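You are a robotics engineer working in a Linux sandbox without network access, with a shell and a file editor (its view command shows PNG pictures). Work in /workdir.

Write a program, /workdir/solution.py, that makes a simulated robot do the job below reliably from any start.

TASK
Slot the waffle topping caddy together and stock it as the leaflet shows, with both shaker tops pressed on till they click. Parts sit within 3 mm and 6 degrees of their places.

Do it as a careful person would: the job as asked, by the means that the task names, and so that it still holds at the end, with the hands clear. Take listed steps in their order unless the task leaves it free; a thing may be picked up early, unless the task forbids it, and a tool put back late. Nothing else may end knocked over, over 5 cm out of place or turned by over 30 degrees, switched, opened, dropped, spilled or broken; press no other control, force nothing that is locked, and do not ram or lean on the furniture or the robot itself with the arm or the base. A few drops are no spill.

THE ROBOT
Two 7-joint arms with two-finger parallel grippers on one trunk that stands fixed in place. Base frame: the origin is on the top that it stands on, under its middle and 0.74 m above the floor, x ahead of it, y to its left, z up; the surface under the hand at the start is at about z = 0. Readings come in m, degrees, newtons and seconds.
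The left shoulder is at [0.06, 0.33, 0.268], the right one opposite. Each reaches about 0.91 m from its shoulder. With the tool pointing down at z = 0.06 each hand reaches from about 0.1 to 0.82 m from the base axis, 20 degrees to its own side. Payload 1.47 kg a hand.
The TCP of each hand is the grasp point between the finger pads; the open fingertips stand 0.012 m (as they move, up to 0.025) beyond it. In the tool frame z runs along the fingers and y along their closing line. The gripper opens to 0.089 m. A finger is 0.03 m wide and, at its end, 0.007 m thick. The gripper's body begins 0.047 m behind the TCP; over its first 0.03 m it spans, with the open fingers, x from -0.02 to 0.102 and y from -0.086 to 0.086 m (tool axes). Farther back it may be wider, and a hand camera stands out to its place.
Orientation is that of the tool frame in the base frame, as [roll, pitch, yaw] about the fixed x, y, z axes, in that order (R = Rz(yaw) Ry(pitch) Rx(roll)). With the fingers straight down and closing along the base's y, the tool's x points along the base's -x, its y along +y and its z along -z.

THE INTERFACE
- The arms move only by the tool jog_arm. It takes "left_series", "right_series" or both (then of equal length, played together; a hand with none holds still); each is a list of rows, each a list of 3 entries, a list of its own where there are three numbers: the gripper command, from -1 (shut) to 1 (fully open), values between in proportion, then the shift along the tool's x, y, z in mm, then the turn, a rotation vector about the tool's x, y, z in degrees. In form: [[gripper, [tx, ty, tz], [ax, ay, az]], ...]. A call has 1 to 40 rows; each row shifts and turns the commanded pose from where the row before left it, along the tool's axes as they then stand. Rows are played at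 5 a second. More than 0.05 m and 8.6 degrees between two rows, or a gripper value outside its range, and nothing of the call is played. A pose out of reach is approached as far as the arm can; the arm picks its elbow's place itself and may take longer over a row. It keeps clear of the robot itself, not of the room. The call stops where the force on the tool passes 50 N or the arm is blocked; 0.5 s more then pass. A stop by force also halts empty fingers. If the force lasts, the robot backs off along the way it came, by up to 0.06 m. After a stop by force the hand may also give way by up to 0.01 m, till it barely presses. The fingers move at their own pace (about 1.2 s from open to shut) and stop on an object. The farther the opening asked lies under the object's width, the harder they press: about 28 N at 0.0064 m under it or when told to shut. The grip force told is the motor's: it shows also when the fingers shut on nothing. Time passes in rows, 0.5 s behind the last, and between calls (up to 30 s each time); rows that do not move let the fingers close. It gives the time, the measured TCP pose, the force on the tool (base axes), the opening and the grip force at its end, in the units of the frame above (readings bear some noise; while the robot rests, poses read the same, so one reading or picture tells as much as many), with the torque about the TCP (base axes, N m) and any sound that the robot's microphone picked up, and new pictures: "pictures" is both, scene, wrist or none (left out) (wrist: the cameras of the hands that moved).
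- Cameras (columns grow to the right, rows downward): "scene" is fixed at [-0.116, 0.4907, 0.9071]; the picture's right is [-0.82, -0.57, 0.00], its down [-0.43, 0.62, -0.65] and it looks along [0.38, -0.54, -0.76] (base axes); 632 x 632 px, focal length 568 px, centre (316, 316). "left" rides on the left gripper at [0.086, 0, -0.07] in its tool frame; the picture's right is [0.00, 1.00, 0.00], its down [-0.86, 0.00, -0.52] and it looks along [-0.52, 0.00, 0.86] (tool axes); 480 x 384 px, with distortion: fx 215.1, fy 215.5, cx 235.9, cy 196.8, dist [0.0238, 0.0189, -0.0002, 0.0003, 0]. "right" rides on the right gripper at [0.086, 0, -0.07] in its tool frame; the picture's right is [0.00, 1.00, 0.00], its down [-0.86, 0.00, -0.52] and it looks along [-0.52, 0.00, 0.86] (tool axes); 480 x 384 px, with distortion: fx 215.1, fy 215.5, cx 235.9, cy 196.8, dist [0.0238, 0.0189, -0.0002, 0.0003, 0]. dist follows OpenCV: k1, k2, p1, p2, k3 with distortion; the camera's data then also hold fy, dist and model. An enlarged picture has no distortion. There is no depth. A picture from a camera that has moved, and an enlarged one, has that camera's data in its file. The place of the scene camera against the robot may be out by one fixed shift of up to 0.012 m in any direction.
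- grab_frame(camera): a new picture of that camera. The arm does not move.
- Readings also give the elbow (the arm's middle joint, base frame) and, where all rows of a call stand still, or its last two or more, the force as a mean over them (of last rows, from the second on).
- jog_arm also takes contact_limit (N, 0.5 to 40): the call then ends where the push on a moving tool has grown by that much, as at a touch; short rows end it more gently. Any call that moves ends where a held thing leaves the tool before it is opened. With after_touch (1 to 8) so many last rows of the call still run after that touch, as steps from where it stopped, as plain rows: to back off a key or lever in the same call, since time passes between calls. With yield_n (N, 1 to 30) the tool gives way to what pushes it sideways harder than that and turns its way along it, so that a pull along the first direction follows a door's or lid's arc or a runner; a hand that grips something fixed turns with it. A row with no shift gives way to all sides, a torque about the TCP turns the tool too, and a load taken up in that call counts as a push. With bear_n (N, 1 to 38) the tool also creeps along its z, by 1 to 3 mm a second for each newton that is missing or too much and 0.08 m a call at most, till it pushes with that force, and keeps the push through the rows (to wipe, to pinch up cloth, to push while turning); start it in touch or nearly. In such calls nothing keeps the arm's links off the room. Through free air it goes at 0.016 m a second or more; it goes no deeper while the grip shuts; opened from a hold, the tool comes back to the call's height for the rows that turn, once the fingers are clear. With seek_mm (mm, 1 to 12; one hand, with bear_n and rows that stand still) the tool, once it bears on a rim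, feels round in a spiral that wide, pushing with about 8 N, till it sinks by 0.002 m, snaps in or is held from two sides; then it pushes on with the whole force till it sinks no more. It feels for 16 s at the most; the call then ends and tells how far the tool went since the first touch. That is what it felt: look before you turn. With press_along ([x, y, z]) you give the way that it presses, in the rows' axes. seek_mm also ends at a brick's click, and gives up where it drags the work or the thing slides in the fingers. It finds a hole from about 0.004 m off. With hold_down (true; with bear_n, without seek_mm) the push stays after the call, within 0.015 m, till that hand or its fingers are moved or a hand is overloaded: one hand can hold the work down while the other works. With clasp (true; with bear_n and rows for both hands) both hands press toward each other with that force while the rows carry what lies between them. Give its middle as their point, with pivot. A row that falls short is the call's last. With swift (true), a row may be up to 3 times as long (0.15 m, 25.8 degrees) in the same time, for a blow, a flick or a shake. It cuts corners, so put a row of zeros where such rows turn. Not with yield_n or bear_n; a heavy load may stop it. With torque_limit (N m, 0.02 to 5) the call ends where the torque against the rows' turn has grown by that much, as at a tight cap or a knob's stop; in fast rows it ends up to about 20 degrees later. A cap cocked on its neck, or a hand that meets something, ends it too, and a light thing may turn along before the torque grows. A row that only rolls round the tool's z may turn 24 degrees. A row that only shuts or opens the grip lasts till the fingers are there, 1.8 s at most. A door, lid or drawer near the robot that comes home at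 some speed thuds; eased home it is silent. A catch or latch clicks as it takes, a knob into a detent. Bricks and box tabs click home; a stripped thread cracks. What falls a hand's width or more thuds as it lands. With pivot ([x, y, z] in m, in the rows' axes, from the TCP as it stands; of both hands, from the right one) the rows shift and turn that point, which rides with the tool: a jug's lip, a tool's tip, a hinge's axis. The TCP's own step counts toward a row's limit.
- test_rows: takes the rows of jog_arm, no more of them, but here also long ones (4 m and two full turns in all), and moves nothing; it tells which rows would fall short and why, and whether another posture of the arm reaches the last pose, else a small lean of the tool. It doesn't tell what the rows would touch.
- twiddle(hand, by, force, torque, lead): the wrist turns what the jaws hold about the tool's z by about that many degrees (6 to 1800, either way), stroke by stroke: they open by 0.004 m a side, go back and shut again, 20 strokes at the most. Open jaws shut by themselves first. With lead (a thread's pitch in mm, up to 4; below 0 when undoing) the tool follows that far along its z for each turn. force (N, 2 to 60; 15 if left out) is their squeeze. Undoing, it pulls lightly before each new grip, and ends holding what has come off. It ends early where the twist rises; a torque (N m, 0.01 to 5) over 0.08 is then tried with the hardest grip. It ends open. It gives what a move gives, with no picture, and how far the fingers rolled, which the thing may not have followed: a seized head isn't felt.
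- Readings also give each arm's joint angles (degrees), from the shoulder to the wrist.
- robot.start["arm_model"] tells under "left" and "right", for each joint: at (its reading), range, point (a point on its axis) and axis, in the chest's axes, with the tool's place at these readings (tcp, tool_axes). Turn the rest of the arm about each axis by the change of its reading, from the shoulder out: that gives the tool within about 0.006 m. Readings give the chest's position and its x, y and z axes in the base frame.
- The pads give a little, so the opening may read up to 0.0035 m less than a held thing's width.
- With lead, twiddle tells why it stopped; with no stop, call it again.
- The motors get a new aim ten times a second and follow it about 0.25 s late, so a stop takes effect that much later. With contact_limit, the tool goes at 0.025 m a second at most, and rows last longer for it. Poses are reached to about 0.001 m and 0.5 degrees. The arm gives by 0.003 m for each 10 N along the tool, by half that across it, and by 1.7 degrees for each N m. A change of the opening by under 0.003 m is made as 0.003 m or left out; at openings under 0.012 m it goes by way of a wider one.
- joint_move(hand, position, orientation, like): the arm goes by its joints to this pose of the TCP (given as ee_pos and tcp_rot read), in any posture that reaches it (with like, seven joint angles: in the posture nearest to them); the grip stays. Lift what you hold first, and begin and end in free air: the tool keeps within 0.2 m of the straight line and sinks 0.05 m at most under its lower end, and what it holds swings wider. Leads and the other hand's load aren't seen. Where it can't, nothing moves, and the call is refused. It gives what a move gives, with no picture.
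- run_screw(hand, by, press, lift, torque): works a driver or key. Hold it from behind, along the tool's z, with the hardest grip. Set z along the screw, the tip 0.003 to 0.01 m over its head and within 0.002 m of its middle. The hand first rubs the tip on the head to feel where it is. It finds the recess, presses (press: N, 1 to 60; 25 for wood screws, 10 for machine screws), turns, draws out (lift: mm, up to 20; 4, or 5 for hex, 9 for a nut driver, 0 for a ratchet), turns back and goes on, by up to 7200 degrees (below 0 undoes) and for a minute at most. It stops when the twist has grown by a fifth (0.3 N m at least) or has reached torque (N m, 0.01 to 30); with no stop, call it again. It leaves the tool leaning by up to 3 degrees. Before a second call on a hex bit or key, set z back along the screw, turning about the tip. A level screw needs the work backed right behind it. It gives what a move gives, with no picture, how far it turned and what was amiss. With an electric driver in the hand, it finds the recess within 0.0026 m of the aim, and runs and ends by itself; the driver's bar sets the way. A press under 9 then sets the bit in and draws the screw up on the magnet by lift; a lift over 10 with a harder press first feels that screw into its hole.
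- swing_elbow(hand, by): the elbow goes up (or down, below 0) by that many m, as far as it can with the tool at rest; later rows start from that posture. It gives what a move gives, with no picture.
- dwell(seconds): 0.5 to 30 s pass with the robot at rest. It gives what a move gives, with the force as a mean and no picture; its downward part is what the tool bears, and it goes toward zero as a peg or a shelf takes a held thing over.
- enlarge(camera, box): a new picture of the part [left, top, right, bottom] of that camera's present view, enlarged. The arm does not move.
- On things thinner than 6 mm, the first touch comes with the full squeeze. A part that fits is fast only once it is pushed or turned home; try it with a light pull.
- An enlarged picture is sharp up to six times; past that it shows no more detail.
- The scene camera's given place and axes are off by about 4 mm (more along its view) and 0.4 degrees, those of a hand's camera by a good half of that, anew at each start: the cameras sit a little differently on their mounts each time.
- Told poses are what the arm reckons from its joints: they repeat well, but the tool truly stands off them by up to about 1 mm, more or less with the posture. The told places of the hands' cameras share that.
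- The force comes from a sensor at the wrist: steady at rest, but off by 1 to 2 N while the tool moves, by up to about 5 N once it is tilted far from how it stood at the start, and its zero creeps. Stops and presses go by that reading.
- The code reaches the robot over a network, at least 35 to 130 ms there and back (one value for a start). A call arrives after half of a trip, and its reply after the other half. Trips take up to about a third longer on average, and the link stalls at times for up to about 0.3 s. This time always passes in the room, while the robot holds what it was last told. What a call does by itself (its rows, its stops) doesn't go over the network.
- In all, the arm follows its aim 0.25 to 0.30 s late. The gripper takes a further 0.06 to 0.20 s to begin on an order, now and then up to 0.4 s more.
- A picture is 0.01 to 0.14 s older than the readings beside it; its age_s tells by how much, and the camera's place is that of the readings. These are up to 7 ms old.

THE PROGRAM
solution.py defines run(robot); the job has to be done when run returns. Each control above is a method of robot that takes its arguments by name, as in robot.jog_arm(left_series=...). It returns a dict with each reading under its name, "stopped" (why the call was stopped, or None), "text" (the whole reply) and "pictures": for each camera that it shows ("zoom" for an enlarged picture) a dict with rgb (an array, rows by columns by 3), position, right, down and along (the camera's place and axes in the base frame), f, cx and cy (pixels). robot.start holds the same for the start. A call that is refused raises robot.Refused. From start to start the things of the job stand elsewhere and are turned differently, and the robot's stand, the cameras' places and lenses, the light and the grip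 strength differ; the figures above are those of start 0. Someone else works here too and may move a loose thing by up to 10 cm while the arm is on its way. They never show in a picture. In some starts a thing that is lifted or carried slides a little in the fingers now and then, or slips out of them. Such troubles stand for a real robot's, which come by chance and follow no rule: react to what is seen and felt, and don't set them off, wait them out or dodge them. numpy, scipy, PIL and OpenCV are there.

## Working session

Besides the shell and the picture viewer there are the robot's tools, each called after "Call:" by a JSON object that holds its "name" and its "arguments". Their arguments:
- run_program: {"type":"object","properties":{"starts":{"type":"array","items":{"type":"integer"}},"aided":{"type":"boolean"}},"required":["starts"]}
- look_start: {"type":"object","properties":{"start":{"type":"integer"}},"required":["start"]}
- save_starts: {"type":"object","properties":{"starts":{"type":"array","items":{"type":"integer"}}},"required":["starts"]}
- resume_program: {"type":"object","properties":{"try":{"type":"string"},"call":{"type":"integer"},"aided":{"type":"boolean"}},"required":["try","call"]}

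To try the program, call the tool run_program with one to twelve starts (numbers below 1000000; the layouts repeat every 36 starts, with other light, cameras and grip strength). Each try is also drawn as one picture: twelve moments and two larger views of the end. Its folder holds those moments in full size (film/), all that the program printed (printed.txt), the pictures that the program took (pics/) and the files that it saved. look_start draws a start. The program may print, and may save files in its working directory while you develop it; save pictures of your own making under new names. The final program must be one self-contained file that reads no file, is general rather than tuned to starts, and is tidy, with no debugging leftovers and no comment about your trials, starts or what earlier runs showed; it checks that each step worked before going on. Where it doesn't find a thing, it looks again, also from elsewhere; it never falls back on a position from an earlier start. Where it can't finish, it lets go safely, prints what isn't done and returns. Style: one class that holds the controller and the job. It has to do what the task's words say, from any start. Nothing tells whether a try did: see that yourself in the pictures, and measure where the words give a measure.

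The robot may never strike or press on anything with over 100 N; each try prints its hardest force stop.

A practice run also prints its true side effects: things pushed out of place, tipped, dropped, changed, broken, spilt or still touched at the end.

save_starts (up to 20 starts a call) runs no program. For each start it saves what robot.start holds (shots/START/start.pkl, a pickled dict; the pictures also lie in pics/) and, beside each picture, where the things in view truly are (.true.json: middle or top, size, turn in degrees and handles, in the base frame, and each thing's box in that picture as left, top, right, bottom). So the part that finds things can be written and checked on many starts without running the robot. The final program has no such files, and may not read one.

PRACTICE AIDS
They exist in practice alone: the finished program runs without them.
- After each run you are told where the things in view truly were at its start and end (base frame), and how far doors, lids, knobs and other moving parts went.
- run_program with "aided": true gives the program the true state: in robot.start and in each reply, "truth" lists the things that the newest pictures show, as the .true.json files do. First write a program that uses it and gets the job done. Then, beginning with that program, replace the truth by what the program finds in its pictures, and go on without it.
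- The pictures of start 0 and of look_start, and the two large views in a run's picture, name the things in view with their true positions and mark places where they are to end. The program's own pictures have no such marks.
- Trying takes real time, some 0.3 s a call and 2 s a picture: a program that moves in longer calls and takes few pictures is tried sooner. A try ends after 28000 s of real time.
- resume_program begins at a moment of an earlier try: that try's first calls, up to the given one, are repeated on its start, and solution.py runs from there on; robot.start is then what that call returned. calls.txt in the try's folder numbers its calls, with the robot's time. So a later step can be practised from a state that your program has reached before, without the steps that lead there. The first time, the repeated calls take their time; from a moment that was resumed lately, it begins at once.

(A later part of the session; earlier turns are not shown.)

View /workdir/tmp/a.png

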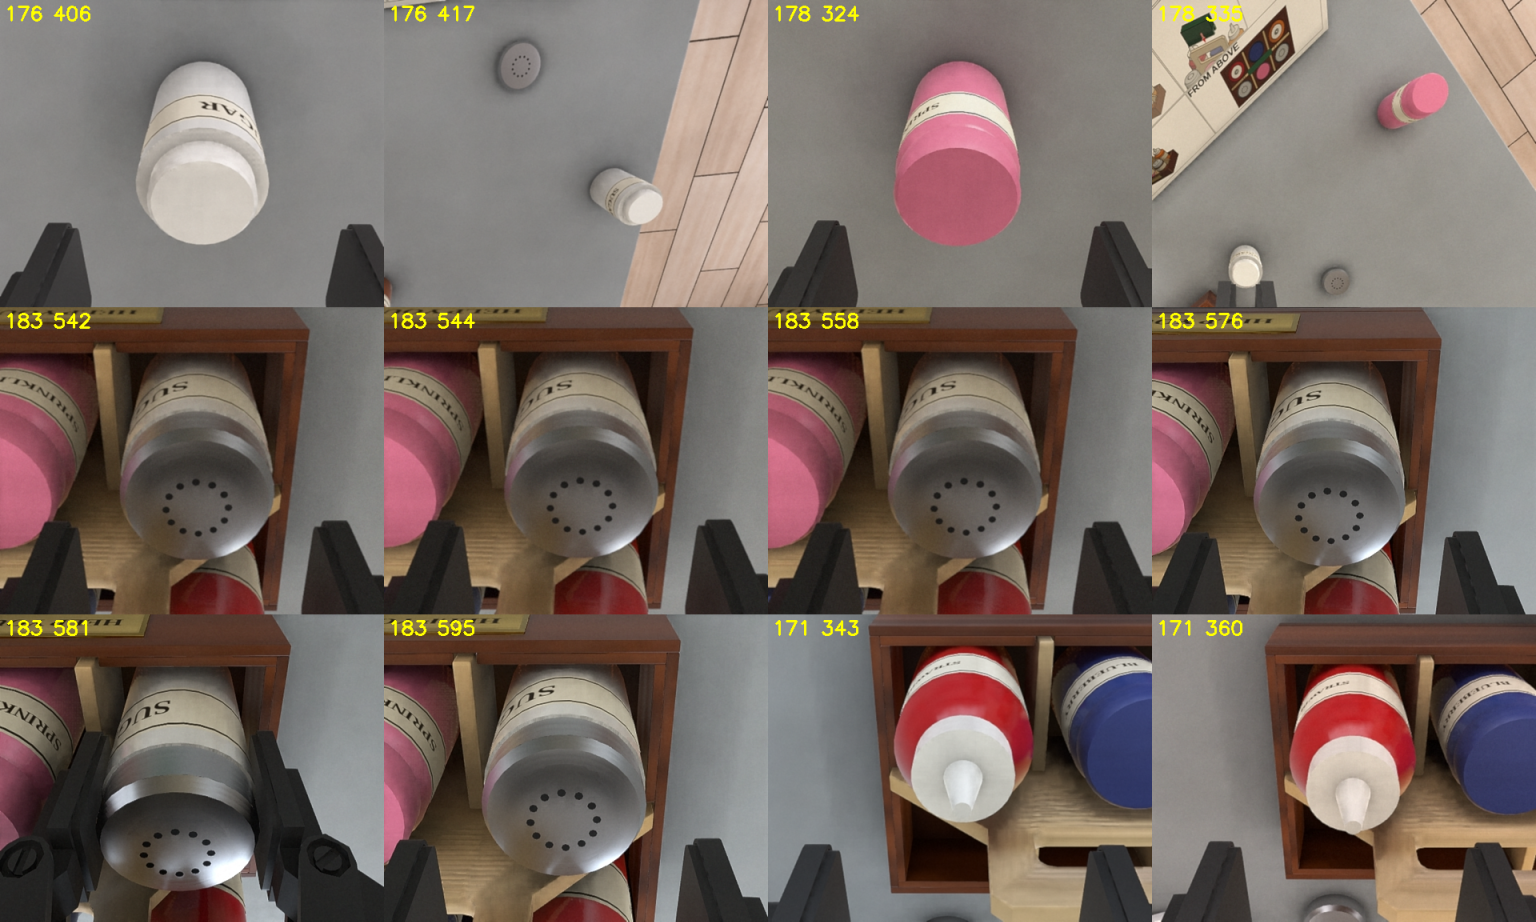

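```bash
cd /workdir && ls && cat dev/build.py && diff -r src tmp/src_ctx11; wc -l solution.py; cat dev/ev.py
```

```text
dev
pics
runs
shots
solution.py
src
start0
tmp
"""usage: build.py [extra dev files...]  -> solution.py"""
import sys, glob
src = ''.join(open(f).read() for f in sorted(glob.glob('/workdir/src/*.py')))
for f in sys.argv[1:]:
    src += '\n\n' + open('/workdir/dev/' + f).read()
compile(src, 'solution.py', 'exec')
open('/workdir/solution.py', 'w').write(src)
print(src.count('\n'), 'lines')
diff -r src/00_head.py tmp/src_ctx11/00_head.py
94c94
<     "jar": [(24, 0), (24, 70.6), (23.7, 71.3), (22, 73), (22, 85), (21.2, 87)],
---
>     "jar": [(24, 0), (24, 71), (22, 73), (22, 85), (20.7, 87)],
1838 solution.py
"""ev.py < lines 'start bx by yaw  d1x d1y d2x d2y signx signy sugar cinn straw caram sprink blue' (mm)"""
import sys,numpy as np
W=[(-32.5,0),(32.5,0),(0,0),(-65,-31.3),(65,-31.3),(-65,31.3),(65,31.3),(0,-31.3),(0,31.3)]
for l in sys.stdin:
    v=list(map(float,l.split()))
    if not v: continue
    P=np.array(v[4:]).reshape(-1,2); c=(np.array(v[1:3])+P[0]+P[1])/3; a=np.radians(v[3]); R=np.array([[np.cos(a),np.sin(a)],[-np.sin(a),np.cos(a)]])
    E=(P-c)@R.T-W; n=np.linalg.norm(E,axis=1)
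    print(int(v[0]),'max %.1f'%n.max(),' '.join(f'{k}({e[0]:.1f},{e[1]:.1f})' for k,e in zip('d1 d2 sign sug cin str car spr blu'.split(),E)))
```

```bash
cd /workdir && python dev/build.py && diff solution.py tmp/solution_056.py; cp solution.py tmp/solution_060.py
```

```text
1838 lines
94c94
<     "jar": [(24, 0), (24, 70.6), (23.7, 71.3), (22, 73), (22, 85), (21.2, 87)],
---
>     "jar": [(24, 0), (24, 71), (22, 73), (22, 85), (20.7, 87)],
```

Call:
{"name": "run_program", "arguments": {"starts": [195,196,197,198,199,200,201,202,203,204,205,206]}}

```text
start 195: the program ran to its end; ended at 902 s after 606 calls; force stops 0; side effects: none; picture: runs/061_start195/film.png
truly, at the start (base frame, m): cross divider middle [0.295, 0.441, 0.028], turned -86.0 degrees; cross divider middle [0.35, 0.445, 0.028], turned -86.0 degrees; handle board middle [0.404, 0.449, 0.072], turned -86.0 degrees; toppings sign middle [0.019, 0.178, 0.022], turned -152.0 degrees; sugar shaker middle [0.384, -0.075, 0.043], turned -42.0 degrees; cinnamon shaker middle [0.135, 0.205, 0.043], turned -2.0 degrees; strawberry sauce bottle middle [0.25, -0.202, 0.065], turned -77.0 degrees; caramel sauce bottle middle [0.449, 0.162, 0.065], turned 75.0 degrees; sprinkles jar middle [0.296, 0.011, 0.044], turned 100.0 degrees; blueberry jar middle [0.16, 0.015, 0.044], turned 129.0 degrees; shaker top middle [0.366, -0.202, 0.009], turned -177.0 degrees; shaker top middle [0.384, -0.313, 0.009], turned 110.0 degrees; leaflet middle [0.609, -0.028, 0.133], turned -85.0 degrees; divider rest middle [0.35, 0.445, 0.011], turned -86.0 degrees; caddy base middle [0.285, 0.164, 0.024], turned -86.0 degrees; scrap tray middle [0.354, 0.736, 0.015], turned -86.0 degrees
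truly, at the end (base frame, m): cross divider middle [0.283, 0.197, 0.031], turned -176.0 degrees; cross divider middle [0.288, 0.132, 0.031], turned -176.0 degrees; handle board middle [0.285, 0.164, 0.075], turned 94.0 degrees; toppings sign middle [0.285, 0.165, 0.15], turned 94.0 degrees; sugar shaker middle [0.249, 0.228, 0.051], turned 98.0 degrees; cinnamon shaker middle [0.259, 0.098, 0.051], turned -163.0 degrees; strawberry sauce bottle middle [0.313, 0.231, 0.073], turned -58.0 degrees; caramel sauce bottle middle [0.32, 0.101, 0.073], turned -131.0 degrees; sprinkles jar middle [0.255, 0.162, 0.052], turned -1.0 degrees; blueberry jar middle [0.317, 0.166, 0.052], turned 150.0 degrees; shaker top middle [0.249, 0.228, 0.092], turned -53.0 degrees; shaker top middle [0.259, 0.098, 0.092], turned -70.0 degrees

start 196: the program ran to its end; ended at 893 s after 599 calls; force stops 0; side effects: none; picture: runs/061_start196/film.png
truly, at the start (base frame, m): cross divider middle [0.297, 0.326, 0.028], turned -94.0 degrees; cross divider middle [0.351, 0.322, 0.028], turned -94.0 degrees; handle board middle [0.406, 0.318, 0.072], turned -94.0 degrees; toppings sign middle [0.158, 0.222, 0.022], turned 120.0 degrees; sugar shaker middle [0.431, 0.038, 0.043], turned 148.0 degrees; cinnamon shaker middle [0.487, 0.133, 0.043], turned -58.0 degrees; strawberry sauce bottle middle [0.257, -0.119, 0.065], turned 5.0 degrees; caramel sauce bottle middle [0.405, -0.118, 0.065], turned 3.0 degrees; sprinkles jar middle [0.234, -0.215, 0.044], turned -82.0 degrees; blueberry jar middle [0.322, -0.274, 0.044], turned 45.0 degrees; shaker top middle [0.44, -0.261, 0.009], turned -165.0 degrees; divider rest middle [0.351, 0.322, 0.011], turned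 -94.0 degrees; caddy base middle [0.306, 0.069, 0.024], turned -90.0 degrees; leaflet middle [0.637, -0.214, 0.133], turned -90.0 degrees
truly, at the end (base frame, m): cross divider middle [0.307, 0.102, 0.031], turned 179.0 degrees; cross divider middle [0.306, 0.036, 0.031], turned 179.0 degrees; handle board middle [0.306, 0.068, 0.075], turned 89.0 degrees; toppings sign middle [0.306, 0.07, 0.15], turned -90.0 degrees; sugar shaker middle [0.277, 0.133, 0.051], turned -33.0 degrees; cinnamon shaker middle [0.274, 0.005, 0.051], turned 151.0 degrees; strawberry sauce bottle middle [0.338, 0.134, 0.073], turned -41.0 degrees; caramel sauce bottle middle [0.337, 0.004, 0.073], turned 47.0 degrees; sprinkles jar middle [0.275, 0.069, 0.052], turned -172.0 degrees; blueberry jar middle [0.338, 0.069, 0.052], turned 59.0 degrees; shaker top middle [0.274, 0.005, 0.092], turned -1.0 degrees; shaker top middle [0.277, 0.133, 0.092], turned -45.0 degrees

start 197: the program ran to its end; ended at 921 s after 607 calls; force stops 0; side effects: none; picture: runs/061_start197/film.png
truly, at the start (base frame, m): cross divider middle [0.226, 0.203, 0.028], turned -96.0 degrees; cross divider middle [0.28, 0.197, 0.028], turned -96.0 degrees; handle board middle [0.335, 0.191, 0.072], turned -96.0 degrees; toppings sign middle [0.114, -0.103, 0.022], turned -24.0 degrees; sugar shaker middle [0.095, -0.197, 0.043], turned -17.0 degrees; cinnamon shaker middle [0.306, -0.5, 0.043], turned 157.0 degrees; strawberry sauce bottle middle [0.388, -0.275, 0.065], turned 136.0 degrees; caramel sauce bottle middle [0.231, -0.259, 0.065], turned -77.0 degrees; sprinkles jar middle [0.383, -0.41, 0.044], turned 111.0 degrees; blueberry jar middle [0.437, -0.016,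 0.044], turned 102.0 degrees; shaker top middle [-0.011, -0.174, 0.009], turned 90.0 degrees; shaker top middle [-0.012, -0.418, 0.009], turned 178.0 degrees; leaflet middle [0.539, -0.464, 0.133], turned -95.0 degrees; caddy base middle [0.253, -0.101, 0.024], turned -95.0 degrees; divider rest middle [0.28, 0.197, 0.011], turned -96.0 degrees
truly, at the end (base frame, m): cross divider middle [0.257, -0.069, 0.031], turned 175.0 degrees; cross divider middle [0.251, -0.133, 0.031], turned 175.0 degrees; handle board middle [0.253, -0.101, 0.075], turned -95.0 degrees; toppings sign middle [0.253, -0.101, 0.15], turned -95.0 degrees; sugar shaker middle [0.227, -0.033, 0.051], turned 129.0 degrees; cinnamon shaker middle [0.217, -0.162, 0.051], turned 17.0 degrees; strawberry sauce bottle middle [0.29, -0.038, 0.073], turned 86.0 degrees; caramel sauce bottle middle [0.278, -0.169, 0.073], turned 8.0 degrees; sprinkles jar middle [0.222, -0.097, 0.052], turned 62.0 degrees; blueberry jar middle [0.285, -0.104, 0.052], turned 52.0 degrees; shaker top middle [0.227, -0.033, 0.092], turned 25.0 degrees; shaker top middle [0.217, -0.162, 0.092], turned 127.0 degrees

start 198: the program ran to its end; ended at 881 s after 604 calls; force stops 0; side effects: none; picture: runs/061_start198/film.png
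truly, at the start (base frame, m): cross divider middle [0.227, 0.249, 0.028], turned -95.0 degrees; cross divider middle [0.282, 0.243, 0.028], turned -95.0 degrees; handle board middle [0.337, 0.238, 0.072], turned -95.0 degrees; toppings sign middle [0.17, 0.076, 0.022], turned 109.0 degrees; sugar shaker middle [0.38, -0.406, 0.043], turned -60.0 degrees; cinnamon shaker middle [0.196, -0.409, 0.043], turned 151.0 degrees; strawberry sauce bottle middle [0.476, -0.27, 0.065], turned 179.0 degrees; sprinkles jar middle [0.348, -0.207, 0.044], turned 158.0 degrees; blueberry jar middle [0.45, -0.185, 0.044], turned -117.0 degrees; shaker top middle [0.416, -0.03, 0.009], turned 3.0 degrees; leaflet middle [0.652, -0.325, 0.133], turned -88.0 degrees; divider rest middle [0.282, 0.243, 0.011], turned -95.0 degrees; caddy base middle [0.307, -0.059, 0.024], turned -88.0 degrees
truly, at the end (base frame, m): cross divider middle [0.307, -0.026, 0.031], turned -178.0 degrees; cross divider middle [0.31, -0.091, 0.031], turned -178.0 degrees; handle board middle [0.308, -0.058, 0.075], turned -88.0 degrees; toppings sign middle [0.309, -0.059, 0.15], turned 92.0 degrees; sugar shaker middle [0.275, 0.006, 0.051], turned 138.0 degrees; strawberry sauce bottle middle [0.337, 0.009, 0.073], turned 123.0 degrees; caramel sauce bottle middle [0.343, -0.121, 0.073], turned -129.0 degrees; sprinkles jar middle [0.277, -0.06, 0.052], turned 64.0 degrees; blueberry jar middle [0.339, -0.057, 0.052], turned -174.0 degrees; shaker top middle [0.275, 0.006, 0.092], turned 126.0 degrees; shaker top middle [0.28, -0.124, 0.092], turned 41.0 degrees

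start 199: the program ran to its end; ended at 843 s after 624 calls; force stops 0; side effects: none; picture: runs/061_start199/film.png
truly, at the start (base frame, m): cross divider middle [0.334, 0.395, 0.028], turned -123.0 degrees; cross divider middle [0.38, 0.365, 0.028], turned -123.0 degrees; handle board middle [0.426, 0.336, 0.072], turned -123.0 degrees; toppings sign middle [0.223, 0.332, 0.022], turned 118.0 degrees; sugar shaker middle [0.475, 0.092, 0.043], turned 94.0 degrees; cinnamon shaker middle [0.251, -0.129, 0.043], turned -129.0 degrees; strawberry sauce bottle middle [0.218, -0.296, 0.065], turned 53.0 degrees; caramel sauce bottle middle [0.395, -0.116, 0.065], turned -68.0 degrees; sprinkles jar middle [0.379, -0.236, 0.044], turned 88.0 degrees; blueberry jar middle [0.483, -0.109, 0.044], turned 24.0 degrees; shaker top middle [0.201, 0.218, 0.009], turned -163.0 degrees; shaker top middle [0.146, 0.032, 0.009], turned -39.0 degrees; leaflet middle [0.631, -0.224, 0.133], turned -90.0 degrees; divider rest middle [0.38, 0.365, 0.011], turned -123.0 degrees; caddy base middle [0.297, 0.056, 0.024], turned -90.0 degrees
truly, at the end (base frame, m): cross divider middle [0.298, 0.088, 0.031], turned 180.0 degrees; cross divider middle [0.298, 0.023, 0.031], turned 180.0 degrees; handle board middle [0.298, 0.055, 0.075], turned 90.0 degrees; toppings sign middle [0.298, 0.056, 0.15], turned -90.0 degrees; sugar shaker middle [0.266, 0.122, 0.051], turned -101.0 degrees; cinnamon shaker middle [0.267, -0.008, 0.051], turned -54.0 degrees; caramel sauce bottle middle [0.329, -0.01, 0.073], turned -8.0 degrees; sprinkles jar middle [0.266, 0.056, 0.052], turned -106.0 degrees; blueberry jar middle [0.33, 0.055, 0.052], turned 159.0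 degrees; shaker top middle [0.267, -0.008, 0.092], turned -73.0 degrees

start 200: the program ran to its end; ended at 882 s after 602 calls; force stops 0; side effects: none; picture: runs/061_start200/film.png
truly, at the start (base frame, m): cross divider middle [0.313, 0.3, 0.028], turned -82.0 degrees; cross divider middle [0.367, 0.308, 0.028], turned -82.0 degrees; handle board middle [0.422, 0.316, 0.072], turned -82.0 degrees; toppings sign middle [0.122, 0.159, 0.022], turned -147.0 degrees; sugar shaker middle [0.402, -0.179, 0.043], turned -127.0 degrees; cinnamon shaker middle [0.245, -0.302, 0.043], turned 88.0 degrees; strawberry sauce bottle middle [0.27, -0.155, 0.065], turned 119.0 degrees; caramel sauce bottle middle [0.472, 0.019, 0.065], turned 145.0 degrees; sprinkles jar middle [0.257, -0.42, 0.044], turned 163.0 degrees; blueberry jar middle [0.377, -0.296, 0.044], turned -40.0 degrees; shaker top middle [0.171, -0.019, 0.009], turned -170.0 degrees; shaker top middle [0.132, 0.055, 0.009], turned 82.0 degrees; leaflet middle [0.618, -0.253, 0.133], turned -91.0 degrees; caddy base middle [0.289, 0.033, 0.024], turned -91.0 degrees; divider rest middle [0.367, 0.308, 0.011], turned -82.0 degrees
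truly, at the end (base frame, m): cross divider middle [0.291, 0.066, 0.031], turned -1.0 degrees; cross divider middle [0.29, 0.001, 0.031], turned -1.0 degrees; handle board middle [0.29, 0.034, 0.075], turned -91.0 degrees; toppings sign middle [0.29, 0.033, 0.15], turned -91.0 degrees; sugar shaker middle [0.26, 0.1, 0.051], turned 6.0 degrees; cinnamon shaker middle [0.257, -0.029, 0.051], turned -107.0 degrees; strawberry sauce bottle middle [0.322, 0.098, 0.073], turned 72.0 degrees; caramel sauce bottle middle [0.321, -0.032, 0.073], turned 39.0 degrees; sprinkles jar middle [0.259, 0.034, 0.052], turned 42.0 degrees; blueberry jar middle [0.322, 0.033, 0.052], turned -72.0 degrees; shaker top middle [0.26, 0.1, 0.092], turned 129.0 degrees; shaker top middle [0.257, -0.029, 0.092], turned -160.0 degrees

start 201: the program ran to its end; ended at 969 s after 675 calls; force stops 0; side effects: none; picture: runs/061_start201/film.png
truly, at the start (base frame, m): cross divider middle [0.359, 0.202, 0.028], turned -106.0 degrees; cross divider middle [0.412, 0.188, 0.028], turned -106.0 degrees; handle board middle [0.465, 0.173, 0.072], turned -106.0 degrees; toppings sign middle [0.069, 0.117, 0.022], turned 160.0 degrees; sugar shaker middle [0.248, -0.461, 0.043], turned 26.0 degrees; cinnamon shaker middle [0.412, 0.007, 0.043], turned 177.0 degrees; strawberry sauce bottle middle [0.498, -0.104, 0.065], turned 100.0 degrees; caramel sauce bottle middle [0.245, -0.547, 0.065], turned 126.0 degrees; sprinkles jar middle [0.418, -0.38, 0.044], turned -81.0 degrees; blueberry jar middle [0.08, -0.23, 0.044], turned 140.0 degrees; shaker top middle [0.079, -0.071, 0.009], turned 52.0 degrees; shaker top middle [0.422, -0.299, 0.009], turned -27.0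 degrees; leaflet middle [0.599, -0.379, 0.133], turned -94.0 degrees; caddy base middle [0.287, -0.075, 0.024], turned -94.0 degrees; divider rest middle [0.412, 0.188, 0.011], turned -106.0 degrees
truly, at the end (base frame, m): cross divider middle [0.29, -0.043, 0.031], turned -4.0 degrees; cross divider middle [0.285, -0.108, 0.031], turned -4.0 degrees; handle board middle [0.287, -0.076, 0.075], turned -94.0 degrees; toppings sign middle [0.287, -0.076, 0.15], turned 86.0 degrees; sugar shaker middle [0.261, -0.009, 0.051], turned -129.0 degrees; cinnamon shaker middle [0.251, -0.137, 0.051], turned -22.0 degrees; strawberry sauce bottle middle [0.323, -0.014, 0.073], turned -175.0 degrees; caramel sauce bottle middle [0.314, -0.142, 0.073], turned -148.0 degrees; sprinkles jar middle [0.256, -0.072, 0.052], turned 51.0 degrees; blueberry jar middle [0.321, -0.078, 0.052], turned 58.0 degrees; shaker top middle [0.261, -0.009, 0.092], turned -45.0 degrees; shaker top middle [0.251, -0.137, 0.092], turned 119.0 degrees
Trying again, as the blueberry jar isn't in its place.
Trying again, as the blueberry jar isn't in its place.

start 202: the program ran to its end; ended at 960 s after 662 calls; force stops 0; side effects: none; picture: runs/061_start202/film.png
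truly, at the start (base frame, m): cross divider middle [0.179, 0.352, 0.028], turned -87.0 degrees; cross divider middle [0.234, 0.355, 0.028], turned -87.0 degrees; handle board middle [0.289, 0.357, 0.072], turned -87.0 degrees; toppings sign middle [0.051, 0.117, 0.022], turned 93.0 degrees; sugar shaker middle [0.397, -0.156, 0.043], turned -81.0 degrees; cinnamon shaker middle [0.386, 0.011, 0.043], turned 79.0 degrees; strawberry sauce bottle middle [0.261, -0.304, 0.065], turned 146.0 degrees; caramel sauce bottle middle [0.312, -0.381, 0.065], turned -14.0 degrees; sprinkles jar middle [0.343, -0.08, 0.044], turned -54.0 degrees; blueberry jar middle [0.473, 0.078, 0.044], turned -10.0 degrees; shaker top middle [0.329, -0.206, 0.009], turned 145.0 degrees; shaker top middle [0.121, 0.006, 0.009], turned -9.0 degrees; leaflet middle [0.621, -0.179, 0.133], turned -83.0 degrees; caddy base middle [0.257, 0.062, 0.024], turned -83.0 degrees; divider rest middle [0.234, 0.355, 0.011], turned -87.0 degrees
truly, at the end (base frame, m): cross divider middle [0.255, 0.094, 0.031], turned 6.0 degrees; cross divider middle [0.262, 0.029, 0.031], turned 6.0 degrees; handle board middle [0.258, 0.061, 0.075], turned 96.0 degrees; toppings sign middle [0.259, 0.061, 0.15], turned 96.0 degrees; sugar shaker middle [0.219, 0.124, 0.051], turned 75.0 degrees; cinnamon shaker middle [0.234, -0.005, 0.051], turned -109.0 degrees; strawberry sauce bottle middle [0.282, 0.129, 0.073], turned 167.0 degrees; caramel sauce bottle middle [0.297, 0.001, 0.073], turned 8.0 degrees; sprinkles jar middle [0.227, 0.059, 0.052], turned -168.0 degrees; blueberry jar middle [0.29, 0.065, 0.052], turned -95.0 degrees; shaker top middle [0.234, -0.005, 0.092], turned -60.0 degrees; shaker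 top middle [0.219, 0.124, 0.092], turned -167.0 degrees

start 203: the program ran to its end; ended at 910 s after 660 calls; force stops 0; side effects: none; picture: runs/061_start203/film.png
truly, at the start (base frame, m): cross divider middle [0.317, 0.365, 0.028], turned -76.0 degrees; cross divider middle [0.37, 0.379, 0.028], turned -76.0 degrees; handle board middle [0.424, 0.392, 0.072], turned -76.0 degrees; toppings sign middle [0.148, 0.035, 0.022], turned 179.0 degrees; sugar shaker middle [0.307, -0.099, 0.043], turned 103.0 degrees; cinnamon shaker middle [0.484, 0.207, 0.043], turned 118.0 degrees; strawberry sauce bottle middle [0.398, -0.106, 0.065], turned -75.0 degrees; caramel sauce bottle middle [0.181, -0.286, 0.065], turned 119.0 degrees; sprinkles jar middle [0.085, -0.081, 0.044], turned 52.0 degrees; blueberry jar middle [0.272, -0.291, 0.044], turned 38.0 degrees; shaker top middle [0.338, -0.38, 0.009], turned 170.0 degrees; shaker top middle [0.472, -0.154, 0.009], turned 6.0 degrees; leaflet middle [0.638, -0.171, 0.133], turned -81.0 degrees; caddy base middle [0.296, 0.074, 0.024], turned -85.0 degrees; divider rest middle [0.37, 0.379, 0.011], turned -76.0 degrees
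truly, at the end (base frame, m): cross divider middle [0.294, 0.107, 0.031], turned 5.0 degrees; cross divider middle [0.3, 0.042, 0.031], turned 5.0 degrees; handle board middle [0.297, 0.074, 0.075], turned -84.0 degrees; toppings sign middle [0.297, 0.073, 0.15], turned 96.0 degrees; sugar shaker middle [0.259, 0.137, 0.051], turned 20.0 degrees; cinnamon shaker middle [0.271, 0.008, 0.051], turned -41.0 degrees; strawberry sauce bottle middle [0.321, 0.142, 0.073], turned -54.0 degrees; caramel sauce bottle middle [0.335, 0.013, 0.073], turned 109.0 degrees; sprinkles jar middle [0.265, 0.071, 0.052], turned -63.0 degrees; blueberry jar middle [0.328, 0.077, 0.052], turned 89.0 degrees; shaker top middle [0.259, 0.137, 0.092], turned -19.0 degrees; shaker top middle [0.271, 0.008, 0.092], turned 132.0 degrees
Trying again, as the sugar shaker has moved.

start 204: the program ran to its end; ended at 906 s after 598 calls; force stops 0; side effects: none; picture: runs/061_start204/film.png
truly, at the start (base frame, m): cross divider middle [0.417, 0.205, 0.028], turned -116.0 degrees; cross divider middle [0.467, 0.181, 0.028], turned -116.0 degrees; handle board middle [0.517, 0.157, 0.072], turned -116.0 degrees; toppings sign middle [0.162, -0.046, 0.022], turned 53.0 degrees; sugar shaker middle [0.317, -0.36, 0.043], turned -27.0 degrees; cinnamon shaker middle [0.337, -0.282, 0.043], turned 22.0 degrees; strawberry sauce bottle middle [0.237, -0.24, 0.065], turned -19.0 degrees; caramel sauce bottle middle [0.192, -0.396, 0.065], turned -28.0 degrees; blueberry jar middle [0.396, -0.101, 0.044], turned 106.0 degrees; shaker top middle [0.067, -0.121, 0.009], turned 132.0 degrees; shaker top middle [0.398, -0.181, 0.009], turned -92.0 degrees; leaflet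 middle [0.565, -0.346, 0.133], turned -100.0 degrees; divider rest middle [0.467, 0.181, 0.011], turned -116.0 degrees; caddy base middle [0.28, -0.082, 0.024], turned -97.0 degrees
truly, at the end (base frame, m): cross divider middle [0.285, -0.049, 0.031], turned 173.0 degrees; cross divider middle [0.276, -0.114, 0.031], turned 173.0 degrees; handle board middle [0.28, -0.082, 0.075], turned 83.0 degrees; toppings sign middle [0.28, -0.083, 0.15], turned 83.0 degrees; sugar shaker middle [0.257, -0.012, 0.051], turned -109.0 degrees; cinnamon shaker middle [0.241, -0.142, 0.051], turned -120.0 degrees; strawberry sauce bottle middle [0.32, -0.02, 0.073], turned 71.0 degrees; caramel sauce bottle middle [0.303, -0.148, 0.073], turned -5.0 degrees; sprinkles jar middle [0.249, -0.077, 0.052], turned 88.0 degrees; blueberry jar middle [0.312, -0.086, 0.052], turned 116.0 degrees; shaker top middle [0.241, -0.142, 0.092], turned 35.0 degrees; shaker top middle [0.257, -0.012, 0.092], turned 16.0 degrees

start 205: the program ran to its end; ended at 1079 s after 725 calls; force stops 0; side effects: none; picture: runs/061_start205/film.png
truly, at the start (base frame, m): cross divider middle [0.204, 0.446, 0.028], turned -121.0 degrees; cross divider middle [0.251, 0.418, 0.028], turned -121.0 degrees; handle board middle [0.298, 0.389, 0.072], turned -121.0 degrees; toppings sign middle [0.399, 0.268, 0.022], turned 109.0 degrees; sugar shaker middle [0.28, -0.06, 0.043], turned 98.0 degrees; cinnamon shaker middle [0.382, -0.073, 0.043], turned -73.0 degrees; strawberry sauce bottle middle [0.333, -0.191, 0.065], turned -86.0 degrees; caramel sauce bottle middle [0.115, -0.136, 0.065], turned -55.0 degrees; sprinkles jar middle [0.354, -0.323, 0.044], turned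 -21.0 degrees; blueberry jar middle [0.444, 0.044, 0.044], turned -141.0 degrees; shaker top middle [0.123, 0.203, 0.009], turned -63.0 degrees; shaker top middle [0.148, 0.001, 0.009], turned 72.0 degrees; leaflet middle [0.59, -0.19, 0.133], turned -91.0 degrees; caddy base middle [0.263, 0.098, 0.024], turned -91.0 degrees; divider rest middle [0.251, 0.418, 0.011], turned -121.0 degrees; scrap tray middle [0.386, 0.66, 0.015], turned -91.0 degrees
truly, at the end (base frame, m): cross divider middle [0.265, 0.13, 0.031], turned 178.0 degrees; cross divider middle [0.263, 0.065, 0.031], turned 178.0 degrees; handle board middle [0.263, 0.098, 0.075], turned 88.0 degrees; toppings sign middle [0.263, 0.097, 0.15], turned 88.0 degrees; sugar shaker middle [0.234, 0.165, 0.051], turned -8.0 degrees; cinnamon shaker middle [0.231, 0.035, 0.051], turned 166.0 degrees; strawberry sauce bottle middle [0.297, 0.163, 0.073], turned -28.0 degrees; caramel sauce bottle middle [0.293, 0.031, 0.073], turned -12.0 degrees; sprinkles jar middle [0.233, 0.1, 0.052], turned 158.0 degrees; blueberry jar middle [0.296, 0.097, 0.052], turned -171.0 degrees; shaker top middle [0.231, 0.035, 0.092], turned 56.0 degrees; shaker top middle [0.234, 0.165, 0.092], turned -108.0 degrees
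Trying again, as the first divider doesn't go in.
Trying again, as the second divider slipped out of the left hand.

start 206: the program ran to its end; ended at 898 s after 616 calls; force stops 0; side effects: none; picture: runs/061_start206/film.png
truly, at the start (base frame, m): cross divider middle [0.329, 0.391, 0.028], turned -96.0 degrees; cross divider middle [0.383, 0.385, 0.028], turned -96.0 degrees; handle board middle [0.438, 0.379, 0.072], turned -96.0 degrees; toppings sign middle [0.164, 0.2, 0.022], turned 3.0 degrees; sugar shaker middle [0.176, 0.005, 0.043], turned 144.0 degrees; cinnamon shaker middle [0.335, -0.036, 0.043], turned -97.0 degrees; strawberry sauce bottle middle [0.047, -0.092, 0.065], turned 21.0 degrees; caramel sauce bottle middle [0.446, -0.055, 0.065], turned -5.0 degrees; sprinkles jar middle [0.1, -0.181, 0.044], turned -95.0 degrees; blueberry jar middle [0.486, 0.106, 0.044], turned 47.0 degrees; shaker top middle [0.227, -0.149, 0.009], turned -177.0 degrees; shaker top middle [0.292, -0.257, 0.009], turned 153.0 degrees; leaflet middle [0.62, -0.191, 0.133], turned -94.0 degrees; caddy base middle [0.308, 0.113, 0.024], turned -94.0 degrees; divider rest middle [0.383, 0.385, 0.011], turned -96.0 degrees; scrap tray middle [0.458, 0.668, 0.015], turned -94.0 degrees
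truly, at the end (base frame, m): cross divider middle [0.311, 0.145, 0.031], turned 176.0 degrees; cross divider middle [0.307, 0.08, 0.031], turned 176.0 degrees; handle board middle [0.309, 0.113, 0.075], turned 86.0 degrees; toppings sign middle [0.309, 0.113, 0.15], turned -94.0 degrees; sugar shaker middle [0.282, 0.182, 0.051], turned -85.0 degrees; cinnamon shaker middle [0.273, 0.051, 0.051], turned 26.0 degrees; strawberry sauce bottle middle [0.345, 0.175, 0.073], turned 120.0 degrees; caramel sauce bottle middle [0.336, 0.046, 0.073], turned 51.0 degrees; sprinkles jar middle [0.278, 0.115, 0.052], turned 52.0 degrees; blueberry jar middle [0.34, 0.111, 0.052], turned 42.0 degrees; shaker top middle [0.282, 0.182, 0.092], turned -76.0 degrees; shaker top middle [0.273, 0.051, 0.092], turned -46.0 degrees
Trying again, as the cinnamon shaker has moved.
```

```bash
cd /workdir && python dev/ev.py <<E
195 285 164 -86 283 197 288 132 285 165 249 228 259 98 313 231 320 101 255 162 317 166
196 306 68 -90.6 307 102 306 36 306 70 277 133 274 5 338 134 337 4 275 69 338 69
197 253 -101 -95 257 -69 251 -133 253 -101 227 -33 217 -162 290 -38 278 -169 222 -97 285 -104
198 308 -58 -88 307 -26 310 -91 309 -59 275 6 280 -124 337 9 343 -121 277 -60 339 -57
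199 298 55 -90 298 88 298 23 298 56 266 122 267 -8 nan nan 329 -10 266 56 330 55
200 290 34 -91 291 66 290 1 290 33 260 100 257 -29 322 98 321 -32 259 34 322 33
201 287 -76 -94 290 -43 285 -108 287 -76 261 -9 251 -137 323 -14 314 -142 256 -72 321 -78
202 258 61 -83.6 255 94 262 29 259 61 219 124 234 -5 282 129 297 1 227 59 290 65
203 297 74 -84.6 294 107 300 42 297 73 259 137 271 8 321 142 335 13 265 71 328 77
204 280 -82 -97 285 -49 276 -114 280 -83 257 -12 241 -142 320 -20 303 -148 249 -77 312 -86
205 263 98 -91.6 265 130 263 65 263 97 234 165 231 35 297 163 293 31 233 100 296 97
206 309 113 -94 311 145 307 80 309 113 282 182 273 51 345 175 336 46 278 115 340 111
E
for s in 195 196 197 198 199 200 201 202 203 204 205 206; do echo "== $s"; cat runs/061_start$s/printed.txt; done
```

```text
195 max 1.3 d1(-0.2,-0.0) d2(-0.1,0.4) sign(-0.7,-0.3) sug(-1.0,-0.5) cin(-0.7,0.4) str(0.4,0.9) car(0.6,-1.1) spr(0.2,0.9) blu(0.5,0.4)
196 max 1.6 d1(-0.8,0.3) d2(0.2,0.0) sign(-1.3,-0.3) sug(1.0,1.3) cin(-1.0,-0.4) str(-0.7,-0.3) car(-0.7,0.0) spr(-0.0,-0.0) blu(-0.7,0.4)
197 max 1.4 d1(0.3,0.5) d2(-0.4,0.1) sign(0.1,-0.7) sug(-0.4,-1.2) cin(-1.0,0.1) str(-0.9,-0.6) car(0.6,-1.1) spr(-1.2,-0.6) blu(0.3,0.2)
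198 max 1.6 d1(0.1,-0.2) d2(0.2,0.5) sign(0.7,0.6) sug(-0.5,0.2) cin(-0.4,0.7) str(-1.3,-0.3) car(-1.2,1.2) spr(0.6,-0.1) blu(-0.3,-0.6)
199 max nan d1(-0.2,0.0) d2(-0.2,-0.0) sign(-0.7,0.0) sug(-1.7,-0.7) cin(-1.7,0.3) str(nan,nan) car(0.3,-0.3) spr(-0.7,-0.7) blu(0.3,0.7)
200 max 2.0 d1(0.2,0.1) d2(0.2,0.2) sign(0.7,-0.3) sug(-0.8,-0.2) cin(-1.8,-0.9) str(0.1,-0.8) car(0.1,0.5) spr(0.2,-0.0) blu(0.1,0.4)
201 max 2.4 d1(-0.3,0.4) d2(-0.1,-0.1) sign(0.4,-0.3) sug(0.3,0.4) cin(-1.3,-0.7) str(1.0,-0.0) car(-0.7,-0.1) spr(-1.5,-0.2) blu(-0.0,2.4)
202 max 1.8 d1(-0.3,0.3) d2(0.0,0.0) sign(0.4,0.6) sug(-1.7,-0.8) cin(-1.8,-0.3) str(0.4,-0.2) car(-0.7,0.4) spr(-1.2,-0.1) blu(-0.1,0.6)
203 max 1.6 d1(-0.3,0.1) d2(-0.0,-0.1) sign(1.3,-0.1) sug(-1.0,-0.6) cin(-1.4,-0.8) str(-0.1,-1.0) car(-0.4,0.8) spr(0.3,-0.9) blu(0.3,-0.2)
204 max 2.1 d1(-0.5,0.7) d2(0.1,-0.4) sign(1.4,-0.2) sug(-1.3,-0.3) cin(-0.3,-0.4) str(-1.0,0.6) car(-1.9,-0.7) spr(-0.8,-0.4) blu(0.4,0.7)
205 max 1.6 d1(0.1,0.4) d2(0.2,0.2) sign(0.7,-0.6) sug(-1.5,-0.2) cin(-1.4,0.4) str(-1.2,0.2) car(0.8,-0.1) spr(-1.5,0.6) blu(-0.2,1.0)
206 max 2.3 d1(0.1,-0.3) d2(0.2,0.3) sign(-0.3,-0.0) sug(-2.3,-0.5) cin(-1.0,-0.3) str(0.3,0.3) car(-0.4,0.3) spr(-0.2,0.2) blu(-0.5,-0.3)
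== 195
== 196
== 197
== 198
== 199
== 200
== 201
Trying again, as the blueberry jar isn't in its place.
Trying again, as the blueberry jar isn't in its place.
== 202
== 203
Trying again, as the sugar shaker has moved.
== 204
== 205
Trying again, as the first divider doesn't go in.
Trying again, as the second divider slipped out of the left hand.
== 206
Trying again, as the cinnamon shaker has moved.
```

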